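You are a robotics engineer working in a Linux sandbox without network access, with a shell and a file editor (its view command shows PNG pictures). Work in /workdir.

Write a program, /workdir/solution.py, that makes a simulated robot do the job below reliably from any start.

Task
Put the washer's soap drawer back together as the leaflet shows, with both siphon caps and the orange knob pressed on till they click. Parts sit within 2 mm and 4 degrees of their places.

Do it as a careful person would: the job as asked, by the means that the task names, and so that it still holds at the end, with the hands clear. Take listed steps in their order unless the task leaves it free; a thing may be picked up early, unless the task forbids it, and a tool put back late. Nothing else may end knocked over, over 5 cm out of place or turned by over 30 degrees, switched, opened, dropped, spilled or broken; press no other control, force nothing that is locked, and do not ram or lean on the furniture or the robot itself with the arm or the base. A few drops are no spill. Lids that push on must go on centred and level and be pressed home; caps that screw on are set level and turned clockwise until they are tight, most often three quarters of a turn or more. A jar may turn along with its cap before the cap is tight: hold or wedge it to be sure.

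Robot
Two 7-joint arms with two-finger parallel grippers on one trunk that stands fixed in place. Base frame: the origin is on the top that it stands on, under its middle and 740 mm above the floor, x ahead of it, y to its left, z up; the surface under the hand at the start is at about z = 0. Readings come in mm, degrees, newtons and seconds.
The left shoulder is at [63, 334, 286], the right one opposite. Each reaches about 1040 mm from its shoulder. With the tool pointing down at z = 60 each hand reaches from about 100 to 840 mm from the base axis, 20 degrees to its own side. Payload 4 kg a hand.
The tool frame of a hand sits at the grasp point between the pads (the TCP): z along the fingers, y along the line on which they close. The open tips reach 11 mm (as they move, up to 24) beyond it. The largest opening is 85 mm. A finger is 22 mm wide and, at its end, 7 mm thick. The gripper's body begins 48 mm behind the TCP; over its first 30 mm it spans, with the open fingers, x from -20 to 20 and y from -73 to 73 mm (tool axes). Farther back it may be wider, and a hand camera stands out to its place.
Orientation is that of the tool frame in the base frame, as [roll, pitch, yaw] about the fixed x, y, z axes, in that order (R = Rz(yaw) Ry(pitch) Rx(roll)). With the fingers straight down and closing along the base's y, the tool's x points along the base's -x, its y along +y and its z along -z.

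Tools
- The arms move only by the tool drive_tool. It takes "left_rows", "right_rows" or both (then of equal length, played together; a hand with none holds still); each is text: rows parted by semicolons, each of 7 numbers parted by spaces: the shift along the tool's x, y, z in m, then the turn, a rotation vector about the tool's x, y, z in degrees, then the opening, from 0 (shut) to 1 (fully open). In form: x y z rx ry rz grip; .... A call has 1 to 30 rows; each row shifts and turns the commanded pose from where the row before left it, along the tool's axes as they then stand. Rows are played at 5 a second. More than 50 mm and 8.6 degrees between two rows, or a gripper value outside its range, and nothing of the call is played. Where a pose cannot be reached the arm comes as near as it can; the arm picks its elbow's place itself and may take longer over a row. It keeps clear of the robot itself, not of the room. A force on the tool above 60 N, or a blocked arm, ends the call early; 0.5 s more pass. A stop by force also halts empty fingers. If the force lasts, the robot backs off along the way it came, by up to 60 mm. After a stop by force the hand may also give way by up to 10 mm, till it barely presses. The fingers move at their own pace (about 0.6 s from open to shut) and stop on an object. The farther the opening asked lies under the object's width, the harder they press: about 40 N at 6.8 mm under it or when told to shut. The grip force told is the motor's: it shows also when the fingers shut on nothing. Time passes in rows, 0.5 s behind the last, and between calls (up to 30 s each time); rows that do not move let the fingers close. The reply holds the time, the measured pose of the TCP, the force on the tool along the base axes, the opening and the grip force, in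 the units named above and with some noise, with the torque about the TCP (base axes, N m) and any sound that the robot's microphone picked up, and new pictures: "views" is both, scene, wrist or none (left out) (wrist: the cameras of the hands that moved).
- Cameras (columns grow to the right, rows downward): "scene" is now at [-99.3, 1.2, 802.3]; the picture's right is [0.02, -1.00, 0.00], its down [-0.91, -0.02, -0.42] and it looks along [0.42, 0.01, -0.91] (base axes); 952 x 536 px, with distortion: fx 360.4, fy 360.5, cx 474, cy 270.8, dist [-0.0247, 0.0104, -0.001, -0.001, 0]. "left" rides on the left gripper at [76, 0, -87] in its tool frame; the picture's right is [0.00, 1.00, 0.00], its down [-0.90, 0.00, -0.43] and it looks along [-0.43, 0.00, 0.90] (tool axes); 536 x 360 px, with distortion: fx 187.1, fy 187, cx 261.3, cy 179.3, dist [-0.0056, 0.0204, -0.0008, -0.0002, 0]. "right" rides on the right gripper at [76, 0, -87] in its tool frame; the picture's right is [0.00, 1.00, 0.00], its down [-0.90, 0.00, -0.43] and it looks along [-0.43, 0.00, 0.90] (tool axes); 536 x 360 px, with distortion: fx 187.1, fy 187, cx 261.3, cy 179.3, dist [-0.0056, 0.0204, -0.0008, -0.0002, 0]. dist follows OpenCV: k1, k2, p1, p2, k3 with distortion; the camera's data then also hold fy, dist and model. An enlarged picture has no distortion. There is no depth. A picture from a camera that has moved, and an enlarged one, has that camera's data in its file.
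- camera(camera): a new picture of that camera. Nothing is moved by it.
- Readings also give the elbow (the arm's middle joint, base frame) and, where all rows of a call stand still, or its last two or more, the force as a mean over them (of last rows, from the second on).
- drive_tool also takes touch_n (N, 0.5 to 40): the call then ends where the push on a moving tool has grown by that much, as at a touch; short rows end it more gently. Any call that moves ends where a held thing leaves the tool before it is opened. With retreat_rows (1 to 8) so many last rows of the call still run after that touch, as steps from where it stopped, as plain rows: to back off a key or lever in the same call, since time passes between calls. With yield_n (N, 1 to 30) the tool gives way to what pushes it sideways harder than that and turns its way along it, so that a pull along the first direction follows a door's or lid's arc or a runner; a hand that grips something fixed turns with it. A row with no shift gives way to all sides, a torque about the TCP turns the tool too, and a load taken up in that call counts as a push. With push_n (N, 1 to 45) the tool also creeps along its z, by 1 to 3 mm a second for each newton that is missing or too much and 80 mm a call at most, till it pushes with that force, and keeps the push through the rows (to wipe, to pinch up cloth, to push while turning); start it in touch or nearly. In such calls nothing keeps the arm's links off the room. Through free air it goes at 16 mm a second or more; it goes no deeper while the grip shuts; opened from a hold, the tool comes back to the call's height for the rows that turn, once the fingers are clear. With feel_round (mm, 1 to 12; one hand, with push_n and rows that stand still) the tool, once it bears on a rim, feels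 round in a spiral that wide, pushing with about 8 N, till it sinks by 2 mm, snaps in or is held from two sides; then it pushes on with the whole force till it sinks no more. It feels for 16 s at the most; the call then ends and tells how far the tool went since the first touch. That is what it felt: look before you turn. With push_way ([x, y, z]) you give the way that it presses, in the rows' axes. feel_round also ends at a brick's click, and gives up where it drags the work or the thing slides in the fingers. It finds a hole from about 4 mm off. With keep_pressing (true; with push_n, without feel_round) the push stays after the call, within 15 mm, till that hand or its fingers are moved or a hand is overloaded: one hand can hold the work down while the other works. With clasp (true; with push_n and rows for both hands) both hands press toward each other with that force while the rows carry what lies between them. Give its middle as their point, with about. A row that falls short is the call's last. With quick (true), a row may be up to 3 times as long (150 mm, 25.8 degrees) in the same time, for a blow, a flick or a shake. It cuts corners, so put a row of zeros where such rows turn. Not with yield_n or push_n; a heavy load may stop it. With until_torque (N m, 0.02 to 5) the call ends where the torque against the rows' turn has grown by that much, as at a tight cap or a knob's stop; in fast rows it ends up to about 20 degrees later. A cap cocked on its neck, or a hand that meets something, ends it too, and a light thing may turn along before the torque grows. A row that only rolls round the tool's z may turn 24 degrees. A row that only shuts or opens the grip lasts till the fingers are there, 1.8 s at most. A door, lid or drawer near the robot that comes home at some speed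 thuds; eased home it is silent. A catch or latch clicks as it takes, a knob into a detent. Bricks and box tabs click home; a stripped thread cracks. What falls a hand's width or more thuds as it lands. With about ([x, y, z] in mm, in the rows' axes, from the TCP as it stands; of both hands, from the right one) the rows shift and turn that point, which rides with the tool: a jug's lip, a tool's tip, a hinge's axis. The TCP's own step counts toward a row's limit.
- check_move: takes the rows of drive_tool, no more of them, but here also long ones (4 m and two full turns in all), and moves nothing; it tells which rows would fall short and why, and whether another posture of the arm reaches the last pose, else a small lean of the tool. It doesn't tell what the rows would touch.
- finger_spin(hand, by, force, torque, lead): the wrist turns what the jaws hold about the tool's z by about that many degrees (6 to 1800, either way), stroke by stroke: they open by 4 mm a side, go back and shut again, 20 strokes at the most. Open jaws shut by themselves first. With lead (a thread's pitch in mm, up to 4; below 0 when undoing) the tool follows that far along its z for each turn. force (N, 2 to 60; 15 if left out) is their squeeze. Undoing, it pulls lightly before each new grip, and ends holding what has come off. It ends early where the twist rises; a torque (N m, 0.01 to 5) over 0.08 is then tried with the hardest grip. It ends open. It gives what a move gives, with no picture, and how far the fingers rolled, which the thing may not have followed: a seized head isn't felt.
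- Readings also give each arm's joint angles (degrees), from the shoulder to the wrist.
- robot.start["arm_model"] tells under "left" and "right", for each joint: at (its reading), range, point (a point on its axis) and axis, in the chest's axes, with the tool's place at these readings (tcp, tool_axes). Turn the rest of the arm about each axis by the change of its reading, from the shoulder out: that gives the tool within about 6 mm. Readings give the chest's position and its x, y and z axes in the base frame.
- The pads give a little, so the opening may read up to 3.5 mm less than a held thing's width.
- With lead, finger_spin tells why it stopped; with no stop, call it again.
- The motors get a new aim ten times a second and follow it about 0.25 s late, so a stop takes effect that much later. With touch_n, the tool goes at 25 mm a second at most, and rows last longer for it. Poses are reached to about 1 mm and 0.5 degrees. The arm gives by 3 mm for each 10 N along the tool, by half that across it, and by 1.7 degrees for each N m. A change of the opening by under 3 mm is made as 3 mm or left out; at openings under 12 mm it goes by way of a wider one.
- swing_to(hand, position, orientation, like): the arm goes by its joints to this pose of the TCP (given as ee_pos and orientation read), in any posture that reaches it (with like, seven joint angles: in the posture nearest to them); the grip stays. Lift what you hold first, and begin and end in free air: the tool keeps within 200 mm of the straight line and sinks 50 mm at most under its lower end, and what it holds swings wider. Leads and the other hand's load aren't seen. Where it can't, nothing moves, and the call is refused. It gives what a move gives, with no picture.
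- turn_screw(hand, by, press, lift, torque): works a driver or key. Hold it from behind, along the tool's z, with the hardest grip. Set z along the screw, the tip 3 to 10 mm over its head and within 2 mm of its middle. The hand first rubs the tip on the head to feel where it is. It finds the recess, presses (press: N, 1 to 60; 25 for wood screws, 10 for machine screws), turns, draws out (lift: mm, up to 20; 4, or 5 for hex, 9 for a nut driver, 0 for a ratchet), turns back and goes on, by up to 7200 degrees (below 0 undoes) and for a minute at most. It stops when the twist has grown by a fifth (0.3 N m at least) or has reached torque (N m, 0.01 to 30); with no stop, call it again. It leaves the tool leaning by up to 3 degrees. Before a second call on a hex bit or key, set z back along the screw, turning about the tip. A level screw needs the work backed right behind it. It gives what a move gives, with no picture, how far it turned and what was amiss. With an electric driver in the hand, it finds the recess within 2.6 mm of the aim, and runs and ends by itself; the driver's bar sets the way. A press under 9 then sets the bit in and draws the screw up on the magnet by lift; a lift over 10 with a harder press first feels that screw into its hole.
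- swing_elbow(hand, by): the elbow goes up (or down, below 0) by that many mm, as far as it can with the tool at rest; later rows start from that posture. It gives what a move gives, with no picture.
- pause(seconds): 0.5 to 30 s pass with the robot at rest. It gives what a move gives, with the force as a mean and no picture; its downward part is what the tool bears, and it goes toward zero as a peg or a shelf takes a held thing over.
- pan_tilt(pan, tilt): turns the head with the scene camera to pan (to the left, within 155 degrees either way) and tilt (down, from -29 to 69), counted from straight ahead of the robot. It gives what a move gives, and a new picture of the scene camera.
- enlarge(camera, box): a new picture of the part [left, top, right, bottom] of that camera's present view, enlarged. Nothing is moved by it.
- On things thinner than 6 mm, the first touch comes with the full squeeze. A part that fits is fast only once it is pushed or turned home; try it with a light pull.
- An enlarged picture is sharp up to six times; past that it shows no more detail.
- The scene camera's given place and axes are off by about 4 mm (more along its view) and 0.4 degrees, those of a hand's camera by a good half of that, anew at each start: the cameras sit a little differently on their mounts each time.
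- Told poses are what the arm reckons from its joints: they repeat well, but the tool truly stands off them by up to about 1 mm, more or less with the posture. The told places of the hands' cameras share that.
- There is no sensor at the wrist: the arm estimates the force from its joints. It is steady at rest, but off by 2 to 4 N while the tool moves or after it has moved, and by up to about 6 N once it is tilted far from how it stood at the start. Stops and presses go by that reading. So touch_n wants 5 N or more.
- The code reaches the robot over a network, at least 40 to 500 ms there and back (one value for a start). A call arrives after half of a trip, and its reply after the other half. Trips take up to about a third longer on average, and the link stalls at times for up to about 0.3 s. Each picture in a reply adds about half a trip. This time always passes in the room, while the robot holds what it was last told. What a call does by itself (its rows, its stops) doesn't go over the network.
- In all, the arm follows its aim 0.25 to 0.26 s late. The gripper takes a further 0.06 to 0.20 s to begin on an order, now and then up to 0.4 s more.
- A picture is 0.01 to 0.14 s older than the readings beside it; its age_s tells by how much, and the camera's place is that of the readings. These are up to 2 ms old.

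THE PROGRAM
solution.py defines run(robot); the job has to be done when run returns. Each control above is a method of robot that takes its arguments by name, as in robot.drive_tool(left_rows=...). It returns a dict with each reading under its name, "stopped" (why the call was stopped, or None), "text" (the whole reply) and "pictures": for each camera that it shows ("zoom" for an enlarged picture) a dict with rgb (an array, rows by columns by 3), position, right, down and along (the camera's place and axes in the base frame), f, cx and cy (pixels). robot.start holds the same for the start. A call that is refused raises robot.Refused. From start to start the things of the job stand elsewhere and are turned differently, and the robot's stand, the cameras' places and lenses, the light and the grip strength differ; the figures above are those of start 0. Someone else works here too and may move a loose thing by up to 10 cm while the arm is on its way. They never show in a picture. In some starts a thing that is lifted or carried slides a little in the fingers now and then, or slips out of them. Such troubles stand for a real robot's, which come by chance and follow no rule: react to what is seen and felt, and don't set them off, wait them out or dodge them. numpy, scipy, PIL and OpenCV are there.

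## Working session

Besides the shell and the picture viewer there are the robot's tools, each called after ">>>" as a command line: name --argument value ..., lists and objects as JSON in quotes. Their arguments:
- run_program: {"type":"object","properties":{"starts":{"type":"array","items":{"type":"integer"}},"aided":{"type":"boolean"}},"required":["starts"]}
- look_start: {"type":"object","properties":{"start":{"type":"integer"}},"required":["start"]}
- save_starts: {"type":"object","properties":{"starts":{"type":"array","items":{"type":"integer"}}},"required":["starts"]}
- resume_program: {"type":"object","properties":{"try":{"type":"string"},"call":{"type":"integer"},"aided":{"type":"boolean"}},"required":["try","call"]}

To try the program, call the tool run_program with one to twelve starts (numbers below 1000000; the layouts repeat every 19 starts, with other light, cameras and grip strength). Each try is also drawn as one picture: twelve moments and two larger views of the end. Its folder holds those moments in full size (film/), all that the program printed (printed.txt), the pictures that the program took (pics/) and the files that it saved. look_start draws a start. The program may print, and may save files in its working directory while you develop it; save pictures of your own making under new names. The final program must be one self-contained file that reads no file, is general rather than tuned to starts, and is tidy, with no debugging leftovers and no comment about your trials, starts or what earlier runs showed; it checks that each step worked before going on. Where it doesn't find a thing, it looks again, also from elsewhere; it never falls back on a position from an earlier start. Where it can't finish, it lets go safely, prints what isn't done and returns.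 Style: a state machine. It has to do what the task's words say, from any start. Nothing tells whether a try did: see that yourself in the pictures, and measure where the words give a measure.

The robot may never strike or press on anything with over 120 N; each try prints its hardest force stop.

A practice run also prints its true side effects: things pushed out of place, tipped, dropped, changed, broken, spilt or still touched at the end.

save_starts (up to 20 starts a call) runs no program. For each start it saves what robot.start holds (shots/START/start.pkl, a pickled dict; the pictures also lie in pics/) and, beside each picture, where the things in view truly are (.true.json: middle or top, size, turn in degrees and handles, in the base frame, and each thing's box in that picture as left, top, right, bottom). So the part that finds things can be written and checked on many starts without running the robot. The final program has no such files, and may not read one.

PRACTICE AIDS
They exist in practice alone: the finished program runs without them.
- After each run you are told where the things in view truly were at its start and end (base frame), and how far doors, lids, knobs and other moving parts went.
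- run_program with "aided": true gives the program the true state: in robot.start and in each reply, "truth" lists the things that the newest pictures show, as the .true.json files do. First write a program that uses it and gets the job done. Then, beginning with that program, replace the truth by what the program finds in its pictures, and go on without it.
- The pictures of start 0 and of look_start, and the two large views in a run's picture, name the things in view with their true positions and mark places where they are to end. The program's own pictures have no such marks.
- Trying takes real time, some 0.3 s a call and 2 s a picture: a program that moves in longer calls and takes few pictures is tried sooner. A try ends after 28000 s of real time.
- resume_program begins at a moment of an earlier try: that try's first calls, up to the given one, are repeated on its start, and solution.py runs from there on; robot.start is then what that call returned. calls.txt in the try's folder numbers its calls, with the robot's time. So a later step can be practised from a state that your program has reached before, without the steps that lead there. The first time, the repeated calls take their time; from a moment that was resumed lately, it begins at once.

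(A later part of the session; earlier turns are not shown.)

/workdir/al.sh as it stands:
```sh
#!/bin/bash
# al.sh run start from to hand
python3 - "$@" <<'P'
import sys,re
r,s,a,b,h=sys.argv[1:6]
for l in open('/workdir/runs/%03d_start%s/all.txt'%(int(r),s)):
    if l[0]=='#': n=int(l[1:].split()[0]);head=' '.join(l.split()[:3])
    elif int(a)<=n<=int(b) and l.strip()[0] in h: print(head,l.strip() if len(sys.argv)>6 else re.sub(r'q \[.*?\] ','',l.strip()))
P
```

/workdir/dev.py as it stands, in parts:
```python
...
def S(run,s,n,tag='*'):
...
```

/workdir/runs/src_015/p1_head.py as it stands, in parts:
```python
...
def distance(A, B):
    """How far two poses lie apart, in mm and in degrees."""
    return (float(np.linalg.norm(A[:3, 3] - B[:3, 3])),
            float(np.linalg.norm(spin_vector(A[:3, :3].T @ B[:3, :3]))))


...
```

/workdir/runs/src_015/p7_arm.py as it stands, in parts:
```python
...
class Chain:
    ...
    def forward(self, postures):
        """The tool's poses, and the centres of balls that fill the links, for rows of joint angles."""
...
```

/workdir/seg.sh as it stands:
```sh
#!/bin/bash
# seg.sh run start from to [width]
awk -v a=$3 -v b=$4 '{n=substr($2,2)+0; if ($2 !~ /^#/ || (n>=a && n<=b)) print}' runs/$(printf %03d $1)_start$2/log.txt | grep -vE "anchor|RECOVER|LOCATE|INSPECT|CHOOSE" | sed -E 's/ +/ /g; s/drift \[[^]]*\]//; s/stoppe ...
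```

```bash
cd /workdir && cat > m31.py <<'E'
from dev import *
rows,F=pickle.load(open('legF.pkl','rb'));seen={}
f=lambda q:' '.join('%4d'%v for v in q.round())
for r,x in zip(rows,F):
    if not r['ok']: seen.setdefault((r['run'],r['s'],r['hand'][0],tuple((r['q1']/4).round())),[]).append((r,x))
for k,v in seen.items():
    r,x=v[0];print(k[0],'%2d'%k[1],k[2],'x%d'%len(v),f(r['q0']),'|',f(r['q1']),'| bow%3d sink%3d dev%3d lo%3d ho%3d lm%3d hm%3d hp%3d own%3d'%tuple(x[[1,2,3,5,6,7,8,9,10]]))
E
python3 m31.py
```

```text
12 11 r x2   20   15   -2  130    7   37   64 |   49   36    0  112  -99   28  -48 | bow 28 sink  8 dev178 lo 62 ho150 lm 62 hm150 hp150 own150
12 12 r x1  -18   17    2  128    0   34  -74 |   38   21    0  121  -81   34  121 | bow 71 sink  0 dev177 lo 62 ho150 lm 62 hm150 hp150 own156
12 18 l x2   76   31   -2   88    2   61   12 |  -33  -10  -89  122  -12   58   41 | bow 81 sink  0 dev 14 lo 62 ho 65 lm 62 hm 60 hp147 own146
12  7 r x2   28   39   -3   86   -8   60  123 |   46   38    0  117 -115   38  -29 | bow 99 sink  2 dev175 lo 62 ho150 lm 62 hm150 hp150 own147
15  1 l x1  -31   35    1  131  -51   63  -14 |  -44   45  -21   98  -18   66  138 | bow 15 sink  0 dev178 lo 62 ho150 lm 62 hm150 hp150 own144
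15  1 l x1  -31   35    1  131  -51   63  -14 |  -49   51  -21   95  -26   64  138 | bow 11 sink  0 dev  2 lo 62 ho150 lm 62 hm150 hp150 own144
15  1 r x2   51   58   -1   49    0   74  123 |   50   35    0  110  -96   27  -53 | bow108 sink  2 dev171 lo 62 ho150 lm 62 hm150 hp150 own142
15  1 r x1   54   55    3   67  -39   55   30 |   57   34    8  101  -94   15  -41 | bow 59 sink  0 dev  3 lo 62 ho150 lm 62 hm150 hp150 own150
15  1 r x1   47   33   -3  116 -104   28 -118 |   38   11    1   97  -24   72  -31 | bow 86 sink  0 dev 11 lo 62 ho150 lm 62 hm150 hp150 own142
15  1 r x1   47   33   -3  116 -104   28 -118 |   27   29   10   63  -44   75  -30 | bow 92 sink  0 dev 15 lo 62 ho150 lm 62 hm150 hp150 own142
15  1 r x1   47   33   -3  116 -104   28 -118 |   32   20    5   76  -14  106  -49 | bow132 sink  0 dev 22 lo 62 ho150 lm 62 hm150 hp150 own139
15  1 r x1   47   33   -3  116 -104   28 -118 |   50   27    3   99  -41   52  -51 | bow 43 sink  0 dev  3 lo 62 ho150 lm 62 hm150 hp150 own151
15  1 r x1   47   33   -3  116 -104   28 -118 |   18    9   10   69  -33   77   -8 | bow115 sink  0 dev 26 lo 62 ho150 lm 62 hm150 hp150 own141
15  1 r x1   47   33   -3  116 -104   28 -118 |   41   12    1   98  -29   64  -69 | bow 72 sink  0 dev  9 lo 62 ho150 lm 62 hm150 hp150 own145
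15 12 r x1   26   31   -3  132 -110   58 -107 |   34   23    0  106    0   51   56 | bow120 sink 16 dev178 lo 62 ho150 lm 62 hm150 hp150 own148
15 12 r x1  -18   17    3  128    0   34  -75 |   38   21    0  121  -81   34  121 | bow 72 sink  0 dev178 lo 62 ho150 lm 62 hm150 hp150 own157
15 14 r x2   16   21    1  121  -21   33   74 |   41   43    0  101  -75   49  -82 | bow 19 sink  7 dev 19 lo 62 ho150 lm 62 hm150 hp150 own153
15 14 l x1   45   45  -11   61   -4   60  136 |  -30   33    0  132  -52   61  -15 | bow133 sink 25 dev177 lo 62 ho100 lm 62 hm150 hp150 own142
15 14 l x1   45   45  -11   61   -4   60  136 |  -31   23   -1  133  -51   56   -8 | bow121 sink 10 dev176 lo 62 ho100 lm 62 hm150 hp150 own138
15 14 r x2   44   39   -3   82   -8   70   54 |   51   34    0  115 -103   27  -47 | bow101 sink  2 dev 14 lo 62 ho150 lm 62 hm150 hp150 own143
15 16 r x1   41   30   -3  122 -104   32 -113 |   36    9    1  101  -24   72  -30 | bow 83 sink  0 dev 11 lo 62 ho150 lm 62 hm150 hp150 own142
15 16 r x1   41   30   -3  122 -104   32 -113 |   25   26   10   67  -44   75  -28 | bow 86 sink  0 dev 15 lo 62 ho150 lm 62 hm150 hp150 own142
15 16 r x1   41   30   -3  122 -104   32 -113 |   76   21    8   89    7   62   30 | bow114 sink  0 dev173 lo 62 ho120 lm 62 hm120 hp150 own146
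15  2 r x1   44   29   -3  121 -101   28 -135 |   36    7    1  103  -25   67  -34 | bow 76 sink  0 dev 10 lo 62 ho150 lm 62 hm150 hp150 own144
15  2 r x1   44   29   -3  121 -101   28 -135 |   25   24   10   69  -45   70  -32 | bow 85 sink  0 dev 16 lo 62 ho150 lm 62 hm150 hp150 own143
15  2 r x1   44   29   -3  121 -101   28 -135 |   73   13    8   98    2   46   35 | bow 78 sink  0 dev175 lo 62 ho147 lm 62 hm138 hp150 own155
15  2 r x1   44   29   -3  121 -101   28 -135 |   48    8    9  103   17   55   23 | bow103 sink  0 dev172 lo 62 ho150 lm 62 hm150 hp150 own149
15  2 r x1   44   29   -3  121 -101   28 -135 |   16    4   10   75  -34   72  -10 | bow109 sink  0 dev175 lo 62 ho150 lm 62 hm150 hp150 own142
15  2 r x1   44   29   -3  121 -101   28 -135 |   22    6    1  106  -25   64  -65 | bow 70 sink  0 dev 12 lo 62 ho150 lm 62 hm150 hp150 own145
15  3 r x1   38   24   -4  112    3   45   73 |   55   25    0  114  -86   24  -67 | bow 50 sink  0 dev177 lo 62 ho150 lm 62 hm150 hp150 own155
15  3 r x1   75   37    9   90  -10   39  -27 |   81   45    0   79  -17   59  -72 | bow  9 sink  0 dev  2 lo 41 ho -6 lm 35 hm112 hp150 own147
15  3 l x1  -21   22  -40  132    2   40  125 |   39   36    0  112  -68   48  -83 | bow  7 sink  0 dev177 lo 62 ho150 lm 62 hm150 hp118 own117
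15  4 r x1   72   60   -2   40    4   81   61 |   53   39    0  105  -94   25  -57 | bow118 sink  7 dev170 lo 62 ho 51 lm 62 hm150 hp150 own140
15  4 r x1   72   60   -2   40    4   81   61 |   28   38   10   48  -42   75   -3 | bow 38 sink  0 dev  4 lo 62 ho 69 lm 62 hm150 hp150 own140
15  4 r x1   65   49    1   68  -42   46    7 |   60   37    8   96  -93   13  -45 | bow 47 sink  0 dev  1 lo 62 ho 94 lm 62 hm150 hp150 own155
15  5 r x2   47   44   -3   73   -9   74   47 |   55   37    0  107  -97   24  -56 | bow 99 sink  1 dev 13 lo 62 ho135 lm 62 hm150 hp150 own142
15  5 r x1   69   69   -2   23    2   87   96 |   53   32    0  102  -74   26  -80 | bow 92 sink  0 dev171 lo 62 ho 80 lm 62 hm150 hp150 own139
15  5 r x1   69   69   -2   23    2   87   96 |   65   59    2   49  -27   61    3 | bow 12 sink  1 dev  5 lo 62 ho 80 lm 62 hm150 hp150 own139
15  5 r x1   69   69   -2   23    2   87   96 |   59   30    8   93  -72   14  -68 | bow124 sink  0 dev171 lo 62 ho 80 lm 62 hm150 hp150 own139
15  7 r x4   36   10   -9  122    2   24   49 |   51   34    0  114 -102   27  -47 | bow 40 sink  0 dev179 lo 62 ho150 lm 62 hm150 hp150 own169
15  7 r x5   36   -1   36   81    1  100   -1 |   97   -9    0  137   -1   79  112 | bow132 sink  0 dev178 lo 62 ho150 lm 47 hm 52 hp-35 own-31
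15  7 r x5   -7   -3  -28   97   -1   93  -26 | -108  -36  -11  137   -3   80  -75 | bow101 sink  0 dev  1 lo 62 ho150 lm 24 hm150 hp-38 own-33
15  7 l x5  -22    0   14   80    0  100    0 | -121  -29   28  138   -2   75   20 | bow136 sink  0 dev  5 lo 62 ho150 lm 62 hm150 hp -6 own -2
15  7 l x5   26   31  -21   82   40   99  -28 |   79   64  -52   83   82   99  -57 | bow 94 sink  0 dev  8 lo 15 ho-28 lm 22 hm 84 hp150 own140
15  7 l x5   73   41  -24   85   43   61   88 |   78   64  -52   81   81   99  -55 | bow 20 sink  1 dev 11 lo 23 ho-35 lm 28 hm 93 hp150 own139
15  7 l x5   40   42  -37   85   58  104  -43 |   76   73  -65   83   94  112  -65 | bow 53 sink  0 dev  5 lo 17 ho-28 lm 29 hm 78 hp150 own128
15  7 l x1   71   60  -56   88   87   98  128 |   54    1   -3  116    0   58 -151 | bow 82 sink  0 dev175 lo 62 ho 28 lm 32 hm 47 hp149 own125
15  7 l x1   71   60  -56   88   87   98  128 |   61   -5   -1  119   -2   47 -144 | bow 73 sink  0 dev176 lo 62 ho 28 lm 20 hm 39 hp150 own125
15  7 l x1   71   60  -56   88   87   98  128 |   68    4    8  110   -1   39 -138 | bow 78 sink  0 dev177 lo 62 ho 28 lm 30 hm 50 hp150 own125
15  7 l x1   66   44    4   92   81   93  115 |   61    5    0  118   -3   52 -150 | bow 90 sink 12 dev174 lo 62 ho150 lm 62 hm 88 hp150 own139
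```

```bash
cd /workdir && cat > m32.py <<'E'
from dev import *
rows=pickle.load(open('legs.pkl','rb'));j,b=S(15,1,0,'survey');arms={a.name:a for a in b.arms}
A=[]
for r in rows:
    T=arms[r['hand']].chain.forward(np.linspace(r['q0'],r['q1'],13))[0]
    d=r['q1']-r['q0']
    A.append([r['ok'],sum(distance(a,c)[1] for a,c in zip(T,T[1:])),abs(d).max(),abs(d[4]),abs(d[6]),abs(d[4]+d[6]),np.linalg.norm(d)])
A=np.array(A)
for i,n in enumerate('rot dq d5 d7 d57 norm'.split(),1):
    print(n,[(lo,int(((A[:,i]>=lo)&(A[:,i]<lo+20)).sum()),int(((A[:,i]>=lo)&(A[:,i]<lo+20)&(A[:,0]==0)).sum())) for lo in range(0,260,20)])
E
python3 m32.py
```

```text
rot [(0, 395, 1), (20, 514, 2), (40, 596, 10), (60, 691, 6), (80, 660, 6), (100, 408, 10), (120, 231, 9), (140, 172, 4), (160, 70, 8), (180, 75, 10), (200, 14, 2), (220, 10, 2), (240, 6, 3)]
dq [(0, 216, 0), (20, 784, 6), (40, 1578, 18), (60, 671, 14), (80, 346, 10), (100, 129, 12), (120, 68, 1), (140, 39, 11), (160, 12, 5), (180, 6, 2), (200, 2, 1), (220, 0, 0), (240, 0, 0)]
d5 [(0, 2287, 13), (20, 828, 14), (40, 400, 22), (60, 193, 14), (80, 113, 13), (100, 32, 8), (120, 2, 0), (140, 0, 0), (160, 0, 0), (180, 0, 0), (200, 0, 0), (220, 0, 0), (240, 0, 0)]
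d7 [(0, 1191, 17), (20, 1158, 9), (40, 759, 11), (60, 298, 6), (80, 216, 9), (100, 107, 8), (120, 63, 1), (140, 39, 11), (160, 12, 5), (180, 6, 2), (200, 2, 1), (220, 0, 0), (240, 0, 0)]
d57 [(0, 937, 19), (20, 852, 3), (40, 905, 8), (60, 360, 1), (80, 237, 1), (100, 210, 9), (120, 132, 7), (140, 124, 5), (160, 42, 4), (180, 19, 8), (200, 18, 5), (220, 7, 2), (240, 3, 3)]
norm [(0, 128, 0), (20, 170, 0), (40, 511, 4), (60, 1246, 11), (80, 814, 14), (100, 471, 13), (120, 269, 8), (140, 155, 10), (160, 57, 7), (180, 17, 5), (200, 11, 7), (220, 2, 1), (240, 0, 0)]
```

```bash
cd /workdir && for s in 1 2 3 4 5 6 7 10 12 13 14 16; do grep -B2 -A2 -E "left the tool.* w (45.8|4.0|21.7)" runs/015_start$s/log.txt | sed -E 's/ +/ /g; s/drift.*//' | cut -c1-170; done; grep -n "drawer front" runs/015_start10/log.txt | head -3 | cut -c1-100; ./seg.sh 15 10 585 720 170 | grep -vE "pre sup|TAKE|hunt"
```

```text
1015.2 #507 TAKE green gate
1017.8 #509 pre sup 0.92 n 183 chg [ 0.16 0.62 0.04 -0.06 0.01 0.11] 
1025.2 #513 > drive_tool right {} stopped in row 1 (right hand): the held thing left the tool; the comma [] p [279.2, 265.9, 36.3] F [1.9, -0.4, 2.5] w 4.0
1029.8 #515 !! SETBACK the fingers missed it
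1029.8 #515 RECOVER green gate
1052.9 #486 TAKE green gate
1055.9 #488 pre sup 0.74 n 155 chg [-0.07 0.11 0.01 0.03 -0.04 -0.01] 
1063.0 #491 > drive_tool right {} stopped in row 5 (right hand): the held thing left the tool; the comma [] p [313.6, 327.6, 36.3] F [0.5, -1.9, 0.0] w 45.8
1065.4 #492 !! SETBACK it slipped out of the fingers
1065.4 #492 RECOVER green gate
2071.9 #932 TAKE drawer front
2074.6 #934 pre sup 0.96 n 206 chg [ 0.3 0.07 0.03 -0.03 -0.01 -0.02] 
2084.1 #938 > drive_tool left {} stopped in row 6 (left hand): the held thing left the tool; the comman [] p [244.3, -237.2, 107.5] F [0.2, 1.1, 1.0] w 21.7
2084.1 #938 HAND_OVER drawer front
2087.8 #939 !! SETBACK it slipped out of the fingers
335:1279.8 #659    measure drawer front sup 0.77 [550, -152] mid [ 171.47 -201.01   44.87] rot [-0.0
364:1348.2 #710 LOCATE drawer front
366:1357.4 #713 INSPECT drawer front
1176.5 #588 CARRY short divider
1190.4 #592 ALIGN short divider
1191.2 #599 load sup 0.93 n 369 chg [ 0.01 -0.13 1.27 -0.37 -0. 0.3 ]  vs grip [ 0.47 -0.22 1.05 -0.13 -0.27 0.12] w 4.0 
1197.1 #610 load sup 0.87 n 370 chg [ 0.16 0.29 -0.25 0. -0.01 0.05]  vs grip [ 0.63 0.07 0.8 -0.13 -0.29 0.16] w 4.0 
1199.0 #611 off [ 0.15 0.03 59.86 -0.02 -0.17 -0.25] yaw -0
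1199.0 #611 INSERT short divider
1208.8 #613 > drive_tool left {'touch_n': 8.0} touch [] p [310.5, -2.3, 60.3] F [-0.5, 1.1, -2.0] w 4.0
1208.8 #613 off [ 0.17 -0.78 1.36 -0.02 -0.07 -0.26] yaw -0
1208.8 #613 RELEASE short divider
1213.8 #616 CHECK short divider
1213.8 #622 check sup 0.93 n 321 chg [ 0.41 -0.3 1.17 -0. 0.21 -0.13] True
1224.5 #627 at {'soften': ([312, -136, 23], [312.0, -135.0, 23.0])}
1235.2 #632 measure softener cover sup 0.83 [1215, 453] mid [ 312.15 -135.43 22.38] rot [-0.07 -0.09 -0.01] 
1235.2 #632 pick right cost 4.9 grip [ 20. 0. 34.5 180. -0. 0. ] 14 True skew [0. 0. 0.] open 28 slant 0 cpu 1
1251.9 #642 CARRY softener cover
1254.8 #644 INDUCED at [-29. -53. 148.]
1257.1 #646 !! SETBACK it slipped out of the fingers
1261.0 #648 at {'soften': ([268, -35, 46], [254.0, -34.0, 78.0])}
1279.8 #659 measure softener cover sup 0.26 [-133, -518, -558, -173] mid [272.35 -37.53 36.96] rot [ 0.34 -7.16 -6.06] 
1279.8 #659 measure drawer front sup 0.77 [550, -152] mid [ 171.47 -201.01 44.87] rot [-0.05 -0.74 -0.14] 
1279.8 #659 SEARCH softener cover
1298.1 #670 measure softener cover sup 0.90 [1721, -116, -355, 645] mid [254.31 -33.77 77.24] rot [ 0.08 -0.04 -6.37] 
1298.1 #670 pick right cost 4.9 grip [ 20. 0. 34.5 180. -0. 0. ] 14 True skew [0. 0. 0.] open 28 slant 0 cpu 0
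1325.8 #680 CARRY softener cover
1333.3 #683 ALIGN softener cover
1334.0 #690 load sup 0.93 n 988 chg [ 0.29 0.27 -0.27 0. 0.04 -0.25]  vs grip [ 0.26 0.28 -0.34 0.12 -0.27 0.23] w 14.0 
1337.6 #698 load sup 0.92 n 991 chg [ 0.29 0.11 -0.09 -0.05 -0.04 -0.05]  vs grip [ 0.57 0.37 -0.43 0.07 -0.3 0.17] w 14.0 
1340.2 #700 off [-0.11 0.15 13.33 0.06 0.11 0.03] yaw -0
1340.2 #700 INSERT softener cover
1343.5 #701 > drive_tool right {'touch_n': 8.0} touch [] p [260.6, -1.0, 92.1] F [1.4, -0.9, 0.9] w 14.0
1343.5 #701 off [ 0.85 0.74 -0.11 0.06 0.01 0.03] yaw -0
1343.5 #701 RELEASE softener cover
1348.2 #704 CHECK softener cover
1348.2 #710 check sup 0.92 n 1164 chg [0.37 0.81 0.17 0.01 0.03 0.26] True
1357.4 #713 at {'drawer': ([171, -200, 45], [172.0, -200.0, 45.0])}
1366.7 #718 measure drawer front sup 0.76 [1065, -415] mid [ 171.58 -199.94 44.77] rot [ 0.06 -0.83 -0.08] 
1366.7 #718 pick left cost 7.3 grip [ 0. 0. 84. 127.28 -127.28 0. ] 14 True skew [0. 0. 0.] open 28 slant 1 cpu 1
```

```bash
cd /workdir && ./seg.sh 15 10 720 900 150 | grep -vE "pre sup|TAKE|hunt|REFUSED"; ./dl.sh 15 | cut -c1-260
```

```text
1391.6 #730 CARRY drawer front
1395.9 #732 INDUCED at [-124. -39. 179.]
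1398.0 #734 !! SETBACK it slipped out of the fingers
1402.4 #737 at {'drawer': (None, [78.0, 9.0, 27.0])}
1402.4 #737 SEARCH drawer front
1419.1 #748 measure drawer front sup 0.82 [974, 673, 304, 415] mid [79.42 9.3 26.53] rot [ -4.38 -47.95 -9.19] 
1419.1 #748 pick right cost 24.9 grip [ 16. 23.14 36. -74.35 -60.72 60.72] 72 False skew [-26. 4. 18.] open 85 slant 43 cpu 11
1456.5 #759 !! SETBACK the fingers missed it
1462.9 #762 at {'drawer': ([81, 10, 27], [80.0, 8.0, 26.0])}
1462.9 #762 SEARCH drawer front
1481.2 #773 measure drawer front sup 0.79 [1034, 735, 366, 47] mid [80.98 7.7 25.97] rot [ -4.53 -49.13 -9.38] 
1481.2 #773 !! SETBACK there is no room for the fingers
1500.7 #775 at {'drawer': ([81, 8, 27], [82.0, 7.0, 26.0])}
1500.7 #775 SEARCH drawer front
1512.3 #784 measure drawer front sup 0.68 [818, 575, 364, 399] mid [88.94 4.64 14.31] rot [ -2.2 -71.2 -2.64] 
1512.3 #784 !! SETBACK there is no room for the fingers
1530.9 #787 at {'drawer': ([88, 5, 17], [89.0, 5.0, 15.0])}
1537.3 #790 measure drawer front sup 0.88 [761, 544, 381, 256] mid [88.45 5.17 14.6 ] rot [ -1.93 -71.02 -3.02] 
1537.3 #790 pick right cost 19.9 grip [ 13.68 27.59 36. -58.42 -84. 84. ] 72 False skew [-16. 4. 27.] open 79 slant 27 cpu 8
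1564.8 #801 !! SETBACK the fingers missed it
1571.7 #804 at {'drawer': ([91, 4, 16], [92.0, 3.0, 15.0])}
1578.6 #807 measure drawer front sup 0.87 [801, 587, 142, 484] mid [92.07 3.6 14.75] rot [ -0.7 -71. -1.34] 
1578.6 #807 !! SETBACK there is no room for the fingers
1578.6 #807 !! GIVEUP drawer front
1588.0 #808 END real 2328 cpu 303
== 1 1803.1 #909 END real 2488 cpu 265 | clean: yellow long green softener* drawer
    blue choose#169:has been moved drop
    orange drop rough set_down#325:laid down to be taken 
    short drop rough take#617:fingers missed it
== 2 1446.9 #797 END real 2062 cpu 199 | clean: yellow blue orange long* green short* softener* drawer
== 3 1175.5 #566 END real 1682 cpu 226 | clean: yellow blue orange*
    long take#324:fingers missed it drop
    green drop S467 take#488:fingers met something S491 take#512:fingers met something S515 hand_over#538:a swing was stopped: s recover#539:slipped out of fingers hand_over#565:a swing was stopped: s !! GIVEUP
== 4 1463.7 #785 END real 2008 cpu 224 | clean: yellow blue orange long short softener* drawer*
    green drop rough take#459:fingers missed it take#481:fingers missed it take#501:fingers missed it set_down#525:slipped out of fingers !! GIVEUP
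== 5 1655.5 #808 END real 2303 cpu 202 | clean: blue long* green short* softener drawer
    yellow drop rough
    orange drop S261 set_down#291:laid down to be taken 
== 6 1766.4 #811 END real 2417 cpu 230 | clean: blue orange long short* softener drawer
    yellow drop rough
    green drop S405 rough take#427:fingers missed it take#449:fingers missed it set_down#474:laid down to be taken 
== 7 2430.3 #1036 END real 3243 cpu 489 | clean: yellow blue softener*
    orange drop S237 set_down#263:laid down to be taken 
    long drop S409 search#417:right arm finds no cle S419 search#429:right arm finds no cle S434 search#442:left arm finds no clea S444 search#483:does not show !! GIVEUP
    green S492 drop S530 take#554:fingers missed it S564 take#587:fingers missed it S597 take#623:fingers missed it S633 take#656:fingers missed it S663 take#687:fingers missed it !! GIVEUP
    short S690 rough drop S719
    drawer drop rough hand_over#939:slipped out of fingers rough choose#956:left arm finds no clea rough choose#971:left arm finds no clea rough choose#990:left arm finds no clea rough
== 10 1588.0 #808 END real 2328 cpu 303 | clean: yellow blue long* green short softener*
    orange drop S247 choose#260:there is no room for f S263 choose#276:there is no room for f S279
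    drawer drop S737 rough take#759:fingers missed it S762 choose#773:there is no room for f S775 choose#784:there is no room for f rough take#801:fingers missed it choose#807:there is no room for f !! GIVEUP
== 12 1847.2 #812 END real 2517 cpu 230 | clean: yellow blue orange long* green short softener
    drawer drop rough hand_over#737:does not show in finge
== 13 1185.6 #557 END real 1659 cpu 165 | clean: blue orange long green short*
    yellow drop rough take#79:fingers missed it
== 14 1757.8 #853 END real 2388 cpu 221 | clean: blue orange* green short* softener drawer
    yellow choose#31:has been moved drop
    long drop S394 hand_over#420:slipped out of fingers B460
== 16 1629.6 #838 END real 2303 cpu 242 | clean: yellow long green short* softener* drawer
    blue drop S152 set_down#180:laid down to be taken 
    orange take#265:has been moved drop
```

```bash
cd /workdir && ./seg.sh 15 7 526 660 170 | grep -vE "TAKE|REFUSED|SEARCH"; ./al.sh 15 7 546 554 l | cut -c1-130;./al.sh 15 7 546 554 r | cut -c1-130
```

```text
1147.1 #530 measure green gate sup 0.31 [-65, -131] mid [360.57 322.36 31.29] rot [ 8.2 85.47 37.91] 
1174.3 #545 hunt spot [359. 321. 30.] truth [356.0, 318.0, 38.0] 27
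1174.3 #545 measure green gate sup 0.88 [453, 103] mid [355.71 317.66 39.03] rot [ -42.39 -0.61 -173.45] 
1174.3 #545 pick left cost 6.1 grip [ 0. 0. 60. 127.28 -127.28 0. ] 4 True skew [0. 0. 0.] open 18 slant 27 cpu 1
1190.1 #548 pre sup 0.72 n 158 chg [-0.24 -0.03 0.03 0. -0.03 0.13] 
1193.1 #550 pre sup 0.77 n 162 chg [ 0.18 -0.04 0.05 -0. -0.01 -0.03] 
1208.4 #554 !! SETBACK the fingers missed it
1215.7 #557 at {'green ': ([363, 325, 29], [356.0, 320.0, 38.0]), 'short ': ([179, 414, 30], [367.0, 324.0, 34.0])}
1230.9 #564 measure green gate sup 0.30 [-60, -132] mid [362.72 323.72 29.22] rot [ 9.79 86.14 33.15] 
1256.8 #578 hunt spot [360. 323. 30.] truth [356.0, 320.0, 38.0] 27
1256.8 #578 measure green gate sup 0.78 [386, 76] mid [354.19 319.75 39.95] rot [ 0.16 26.6 -0.17] 
1256.8 #578 pick left cost 8.0 grip [ 0. 0. 60. 127.28 -127.28 0. ] 4 True skew [0. 0. 0.] open 18 slant 27 cpu 1
1274.3 #581 pre sup 0.79 n 159 chg [ 1.9 0.07 -0.01 -0. -0. -0.03] 
1277.0 #583 pre sup 0.84 n 160 chg [-0.22 -0. 0.02 -0. 0.01 -0.1 ] 
1291.2 #587 !! SETBACK the fingers missed it
1298.3 #590 at {'green ': ([361, 324, 33], [356.0, 321.0, 38.0]), 'short ': ([179, 414, 30], [367.0, 324.0, 34.0])}
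1317.8 #597 measure green gate sup 0.33 [-47, -139] mid [358.45 322.5 35.29] rot [ 9.1 87.73 34.52] 
1345.9 #612 hunt spot [360. 324. 30.] truth [356.0, 321.0, 38.0] 27
1345.9 #612 measure green gate sup 0.88 [473, 148] mid [356.07 320.53 39.37] rot [ -40.91 0.21 -175.12] 
1345.9 #612 pick left cost 7.7 grip [ 0. 0. 60. 127.28 127.28 0. ] 4 True skew [0. 0. 0.] open 18 slant 26 cpu 1
1360.7 #615 pre sup 0.91 n 157 chg [ 0.52 1.35 -0.01 -0.02 0.01 -0.26] 
1363.7 #617 pre sup 0.88 n 166 chg [ 0.17 0.7 -0.03 0. 0.05 0.02] 
1379.7 #623 !! SETBACK the fingers missed it
1386.8 #626 at {'green ': ([363, 324, 30], [355.0, 320.0, 38.0]), 'short ': ([179, 414, 30], [366.0, 323.0, 34.0])}
1408.5 #633 measure green gate sup 0.32 [-59, -146] mid [357.56 320.78 35.35] rot [ 8.32 88.04 32.07] 
1434.7 #647 hunt spot [359. 323. 30.] truth [355.0, 320.0, 38.0] 27
1434.7 #647 measure green gate sup 0.80 [386, 142] mid [353.64 319.46 39.99] rot [ -41.09 0.14 -175.02] 
1434.7 #647 pick left cost 7.4 grip [ 0. 0. 79. 127.28 -127.28 0. ] 4 True skew [0. 0. 0.] open 18 slant 26 cpu 1
1449.6 #650 pre sup 0.84 n 159 chg [ 1.69 0.02 -0. -0. 0.03 -0.02] 
1452.5 #652 pre sup 0.94 n 161 chg [ 0.12 0.09 0.03 -0.02 -0.02 -0.27] 
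1466.5 #656 !! SETBACK the fingers missed it
1471.8 #658 at {'green ': ([361, 324, 29], [354.0, 320.0, 38.0]), 'short ': ([179, 414, 30], [367.0, 323.0, 34.0])}
#546 1185.3 drive_tool l [337.2, 363.3, 182.9] [162.9, 1.0, 33.5] F [0.5, 0.8, -0.6] w 18.1
#547 1190.1 swing_to l [402.8, 319.0, 128.8] [152.7, 0.0, -88.4] F [-1.9, 0.1, 0.0] w 18.1
#549 1193.1 drive_tool l [387.8, 318.2, 100.0] [152.7, 0.0, -88.4] F [-2.3, -0.5, 0.2] w 18.1
#551 1197.2 drive_tool l [368.7, 318.5, 63.5] [152.2, 0.0, -88.4] F [-1.4, -0.2, 0.5] w 18.1
#552 1202.9 drive_tool l [375.6, 317.1, 68.2] [153.6, -0.5, -88.6] F [6.1, -1.9, 10.8] w 12.7
#553 1205.5 drive_tool l [376.9, 317.0, 69.7] [153.9, -0.7, -88.9] F [-2.3, 0.5, -1.1] w 18.4
#554 1208.4 drive_tool l [395.8, 319.5, 122.5] [151.3, 0.4, -87.9] F [-1.8, 0.1, -0.6] w 18.4
#546 1185.3 drive_tool r [369.8, -328.6, 451.5] [-179.8, -0.2, 0.0] F [-1.2, 1.1, 0.7] w 0.0
#547 1190.1 swing_to r [369.7, -328.6, 451.5] [-179.8, -0.2, 0.0] F [-1.1, 1.1, 0.6] w 0.0
#549 1193.1 drive_tool r [369.7, -328.6, 451.5] [-179.8, -0.2, 0.0] F [-1.1, 1.1, 0.6] w 0.0
#551 1197.2 drive_tool r [369.7, -328.6, 451.5] [-179.8, -0.2, 0.0] F [-1.2, 1.1, 0.6] w 0.0
#552 1202.9 drive_tool r [369.7, -328.6, 451.5] [-179.8, -0.2, 0.0] F [-1.1, 1.2, 0.6] w 0.0
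#553 1205.5 drive_tool r [369.7, -328.6, 451.5] [-179.8, -0.2, 0.0] F [-1.2, 1.1, 0.7] w 0.0
#554 1208.4 drive_tool r [369.7, -328.6, 451.5] [-179.8, -0.2, 0.0] F [-1.1, 1.1, 0.7] w 0.0
```

```bash
cd /workdir && ./seg.sh 15 4 436 526 170 | grep -vE "TAKE|REFUSED|SEARCH|pre sup"; ./seg.sh 15 6 415 500 170 | grep -vE "TAKE|REFUSED|SEARCH|pre sup"; ./seg.sh 15 13 66 100 170 | grep -vE "TAKE|REFUSED|SEARCH|pre sup";./seg.sh 15 3 305 345 170 | grep -vE "TAKE|REFUSED|SEARCH|pre sup"
```

```text
 776.1 #438 !! SETBACK the fingers missed it
 784.2 #442 at {'green ': ([297, 249, 11], [297.0, 249.0, 11.0])}
 803.2 #450 measure green gate sup 0.75 [343, -8] mid [296.41 248.91 12.76] rot [ 126.52 2.02 -126.62] 
 803.2 #450 pick left cost 25.2 grip [ 18.54 -5.84 32.5 66.4 -73.59 -73.59] 65 False skew [ -4. -0. -10.] open 83 slant 6 cpu 18
 832.8 #457 > drive_tool left {} the force on the tool passed its limit a [] p [299.2, 242.2, 34.2] F [-0.8, -1.2, 2.2] w 0.0
 837.1 #459 !! SETBACK the fingers missed it
 843.0 #462 at {'green ': ([360, 219, 15], [362.0, 219.0, 11.0])}
 865.2 #470 measure green gate sup 0.82 [365, 27] mid [362.25 219.74 12.28] rot [ 118.66 16.81 -118.35] 
 865.2 #470 pick right cost 5.9 grip [-16.25 0. 32.5 -69.28 69.28 -69.28] 65 False skew [0. 0. 0.] open 79 slant 0 cpu 4
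 887.9 #479 > drive_tool right {} the held thing left the tool; the comma [] p [362.0, 222.7, 36.9] F [-0.6, 1.2, -1.0] w 0.0
 892.2 #481 !! SETBACK the fingers missed it
 898.2 #484 at {'green ': ([358, 218, 20], [363.0, 220.0, 11.0])}
 916.7 #490 measure green gate sup 0.84 [340, 9] mid [363.17 220.81 12.33] rot [ 118.95 17.31 -117.77] 
 916.7 #490 pick right cost 5.9 grip [-16.25 0. 32.5 -69.28 69.28 -69.28] 65 False skew [0. 0. 0.] open 79 slant 1 cpu 1
 939.0 #501 !! SETBACK the fingers missed it
 945.3 #504 at {'green ': ([361, 220, 17], [365.0, 221.0, 11.0])}
 963.6 #512 measure green gate sup 0.84 [347, 25] mid [364.76 221.43 12.71] rot [ 117.91 18.47 -117.33] 
 963.6 #512 pick right cost 6.5 grip [-16.25 0. 32.5 69.28 69.28 69.28] 65 False skew [0. 0. 0.] open 79 slant 0 cpu 1
 987.9 #522 HAND_OVER green gate
 987.9 #522 SET_DOWN green gate
 998.5 #525 > drive_tool right {'touch_n': 8.0} the held thing left the tool; the comm [] p [370.1, -209.1, 36.7] F [0.1, 0.0, 8.0] w 0.0
 998.5 #525 !! SETBACK it slipped out of the fingers
 998.5 #525 !! GIVEUP green gate
 999.4 #526 > drive_tool right {} the held thing left the tool; the comma [] p [368.2, -208.9, 45.1] F [0.1, 0.8, -0.5] w 0.0
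 883.3 #416 hunt spot [346. 224. 63.] truth [376.0, 227.0, 20.0] 71
 883.3 #416 measure green gate sup 0.93 [703, 193] mid [375.87 226.91 21.53] rot [-4.57 71.28 6.37] 
 883.3 #416 pick right cost 22.8 grip [-18.13 7.07 32.5 73.57 62.13 62.13] 65 False skew [ 3. 0. -8.] open 79 slant 21 cpu 14
 929.7 #427 !! SETBACK the fingers missed it
 937.6 #431 at {'green ': ([366, 224, 11], [366.0, 224.0, 11.0])}
 953.9 #438 measure green gate sup 0.80 [357, 47] mid [366.09 223.89 12. ] rot [-7.15 89.89 6.74] 
 953.9 #438 pick left cost 6.5 grip [ 18.49 4.59 32.5 -61.52 -80.18 80.18] 65 False skew [0. 0. 0.] open 79 slant 15 cpu 5
 980.4 #447 > drive_tool left {} the held thing left the tool; the comman [] p [369.6, 216.6, 39.0] F [-0.8, 0.3, -0.9] w 0.0
 985.0 #449 !! SETBACK the fingers missed it
 991.7 #452 at {'green ': ([360, 224, 11], [359.0, 223.0, 11.0])}
1004.7 #458 measure green gate sup 0.85 [399, 56] mid [358.88 223.11 11.54] rot [-5.3 90.13 5.4 ] 
1004.7 #458 pick right cost 5.8 grip [ 16.25 0. 32.5 69.28 -69.28 -69.28] 65 False skew [0. 0. 0.] open 79 slant 0 cpu 1
1030.8 #468 HAND_OVER green gate
1030.8 #468 SET_DOWN green gate
1043.2 #471 > drive_tool right {'touch_n': 8.0} touch [] p [350.5, -209.8, 28.3] F [-1.1, 0.4, 1.6] w 64.8
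1049.0 #474 !! SETBACK laid down to be taken anew
1055.2 #477 at {'green ': ([351, -210, 11], [351.0, -209.0, 11.0])}
1068.6 #485 measure green gate sup 0.81 [480, 118] mid [ 350.08 -209.28 12.99] rot [ 23.67 88.47 -23.45] 
1068.6 #485 measure softener cover sup 0.89 [1254, 516] mid [362.6 -85.05 22.29] rot [-0.53 -0.27 -0.03] 
1068.6 #485 pick right cost 15.0 grip [ 14.45 0. 17.51 -0. -105. -0. ] 78 False skew [0. 0. 0.] open 85 slant 16 cpu 5
1096.7 #495 HAND_OVER green gate
1106.9 #497 load sup 0.94 n 170 chg [ 1.95 -0.73 0.26 0.28 0.53 0.38]  vs grip [ 2.3 -0.67 1.17 0.14 0.59 0.51] w 78.3 
 169.0 #68 measure yellow siphon cap sup 0.87 [335, 214] mid [354.75 139.24 20.13] rot [-28.82 83.27 21.57] 
 169.0 #68 measure long divider sup 0.86 [856, 501] mid [270.76 165.06 34.52] rot [-0.07 -0.07 -0.25] 
 169.0 #68 pick right cost 22.5 grip [-22.78 0.17 7.42 130.18 -0.49 123.88] 20.8 False skew [ 10. 3. -29.] open 44 slant 1 cpu 16
 208.7 #79 !! SETBACK the fingers missed it
 214.5 #82 at {'yellow': ([360, 141, 20], [359.0, 142.0, 19.0])}
 237.7 #91 measure yellow siphon cap sup 0.85 [311, 225] mid [359.55 141.43 19.98] rot [-50.16 74.42 37.03] 
 237.7 #91 measure long divider sup 0.87 [881, 527] mid [270.27 164.93 35.32] rot [-0.08 0. -0.09] 
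 237.7 #91 pick left cost 18.0 grip [-21.99 0. 1.8 0. 75. 0. ] 20.8 False skew [0. 0. 0.] open 35 slant 17 cpu 4
 File "solution.py", line 2279, in run
 job.run()
 ~~~~~~~^^
 File "solution.py", line 1769, in run
 state = state()
 File "solution.py", line 2267, in g
 try: return f(s)
 ~^^^
 File "solution.py", line 1943, in search
 guesses = hunt(part, [bench.clues(part, picture, spot) for picture in pictures], spot, seeds + [bench.seat(part)])
 File "solution.py", line 2240, in hunt
 g=_hunt(part,clues,spot,seeds);t=_J[0].bench.robot.truth.get(NAMES[part.name],{})
 File "solution.py", line 993, in hunt
 shape, random = part.shape, np.random.default_rng(len(seeds) + int(spot[0]))
 ~~~~~~~~~~~~~~~~~~~~~^^^^^^^^^^^^^^^^^^^^^^^^^^^
 File "numpy/random/_generator.pyx", line 5082, in numpy.random._generator.default_rng
 File "numpy/random/_pcg64.pyx", line 123, in numpy.random._pcg64.PCG64.__init__
 File "numpy/random/bit_generator.pyx", line 535, in numpy.random.bit_generator.BitGenerator.__init__
 File "numpy/random/bit_generator.pyx", line 315, in numpy.random.bit_generator.SeedSequence.__init__
 File "numpy/random/bit_generator.pyx", line 389, in numpy.random.bit_generator.SeedSequence.get_assembled_entropy
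 File "numpy/random/bit_generator.pyx", line 140, in numpy.random.bit_generator._coerce_to_uint32_array
 File "numpy/random/bit_generator.pyx", line 70, in numpy.random.bit_generator._int_to_uint32_array
ValueError: expected non-negative integer

 610.2 #315 measure long divider sup 0.90 [1782, 1212, 508, 989] mid [271.5 251.77 16.33] rot [ 71.47 -64.92 -61.74] 
 610.2 #315 measure green gate sup 0.88 [392] mid [214.95 325.19 42.5 ] rot [-0.02 -0.23 0.07] 
 610.2 #315 measure short divider sup 0.95 [459] mid [314.5 325.14 36.28] rot [ 0.01 -0.16 0.07] 
 610.2 #315 pick right cost 12.6 grip [ 52. 18.25 25.5 0. 127.28 -127.28] 51 False skew [0. 0. 0.] open 65 slant 2 cpu 3
 627.9 #322 > drive_tool right {} the held thing left the tool; the comma [] p [276.8, 202.2, 42.0] F [-0.4, 1.5, 1.3] w 0.0
 632.3 #324 !! SETBACK the fingers missed it
 638.4 #327 at {'long d': ([286, 258, 16], [286.0, 258.0, 15.0])}
 655.6 #342 measure long divider sup 0.92 [1806, 1299, 694, 1001] mid [286.07 258.23 16.26] rot [ 75.75 -57.7 -54.17] 
 655.6 #342 measure green gate sup 0.85 [388] mid [214.88 325.37 42.38] rot [ 0.27 -0.02 -179.97] 
 655.6 #342 measure short divider sup 0.93 [444] mid [314.6 325. 35.92] rot [ 0.05 -0.09 -179.92] 
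 655.6 #342 pick right cost 12.9 grip [ 30. 26.3 22. 69.28 69.28 -69.28] 11 False skew [0. 0. 0.] open 25 slant 2 cpu 1
```

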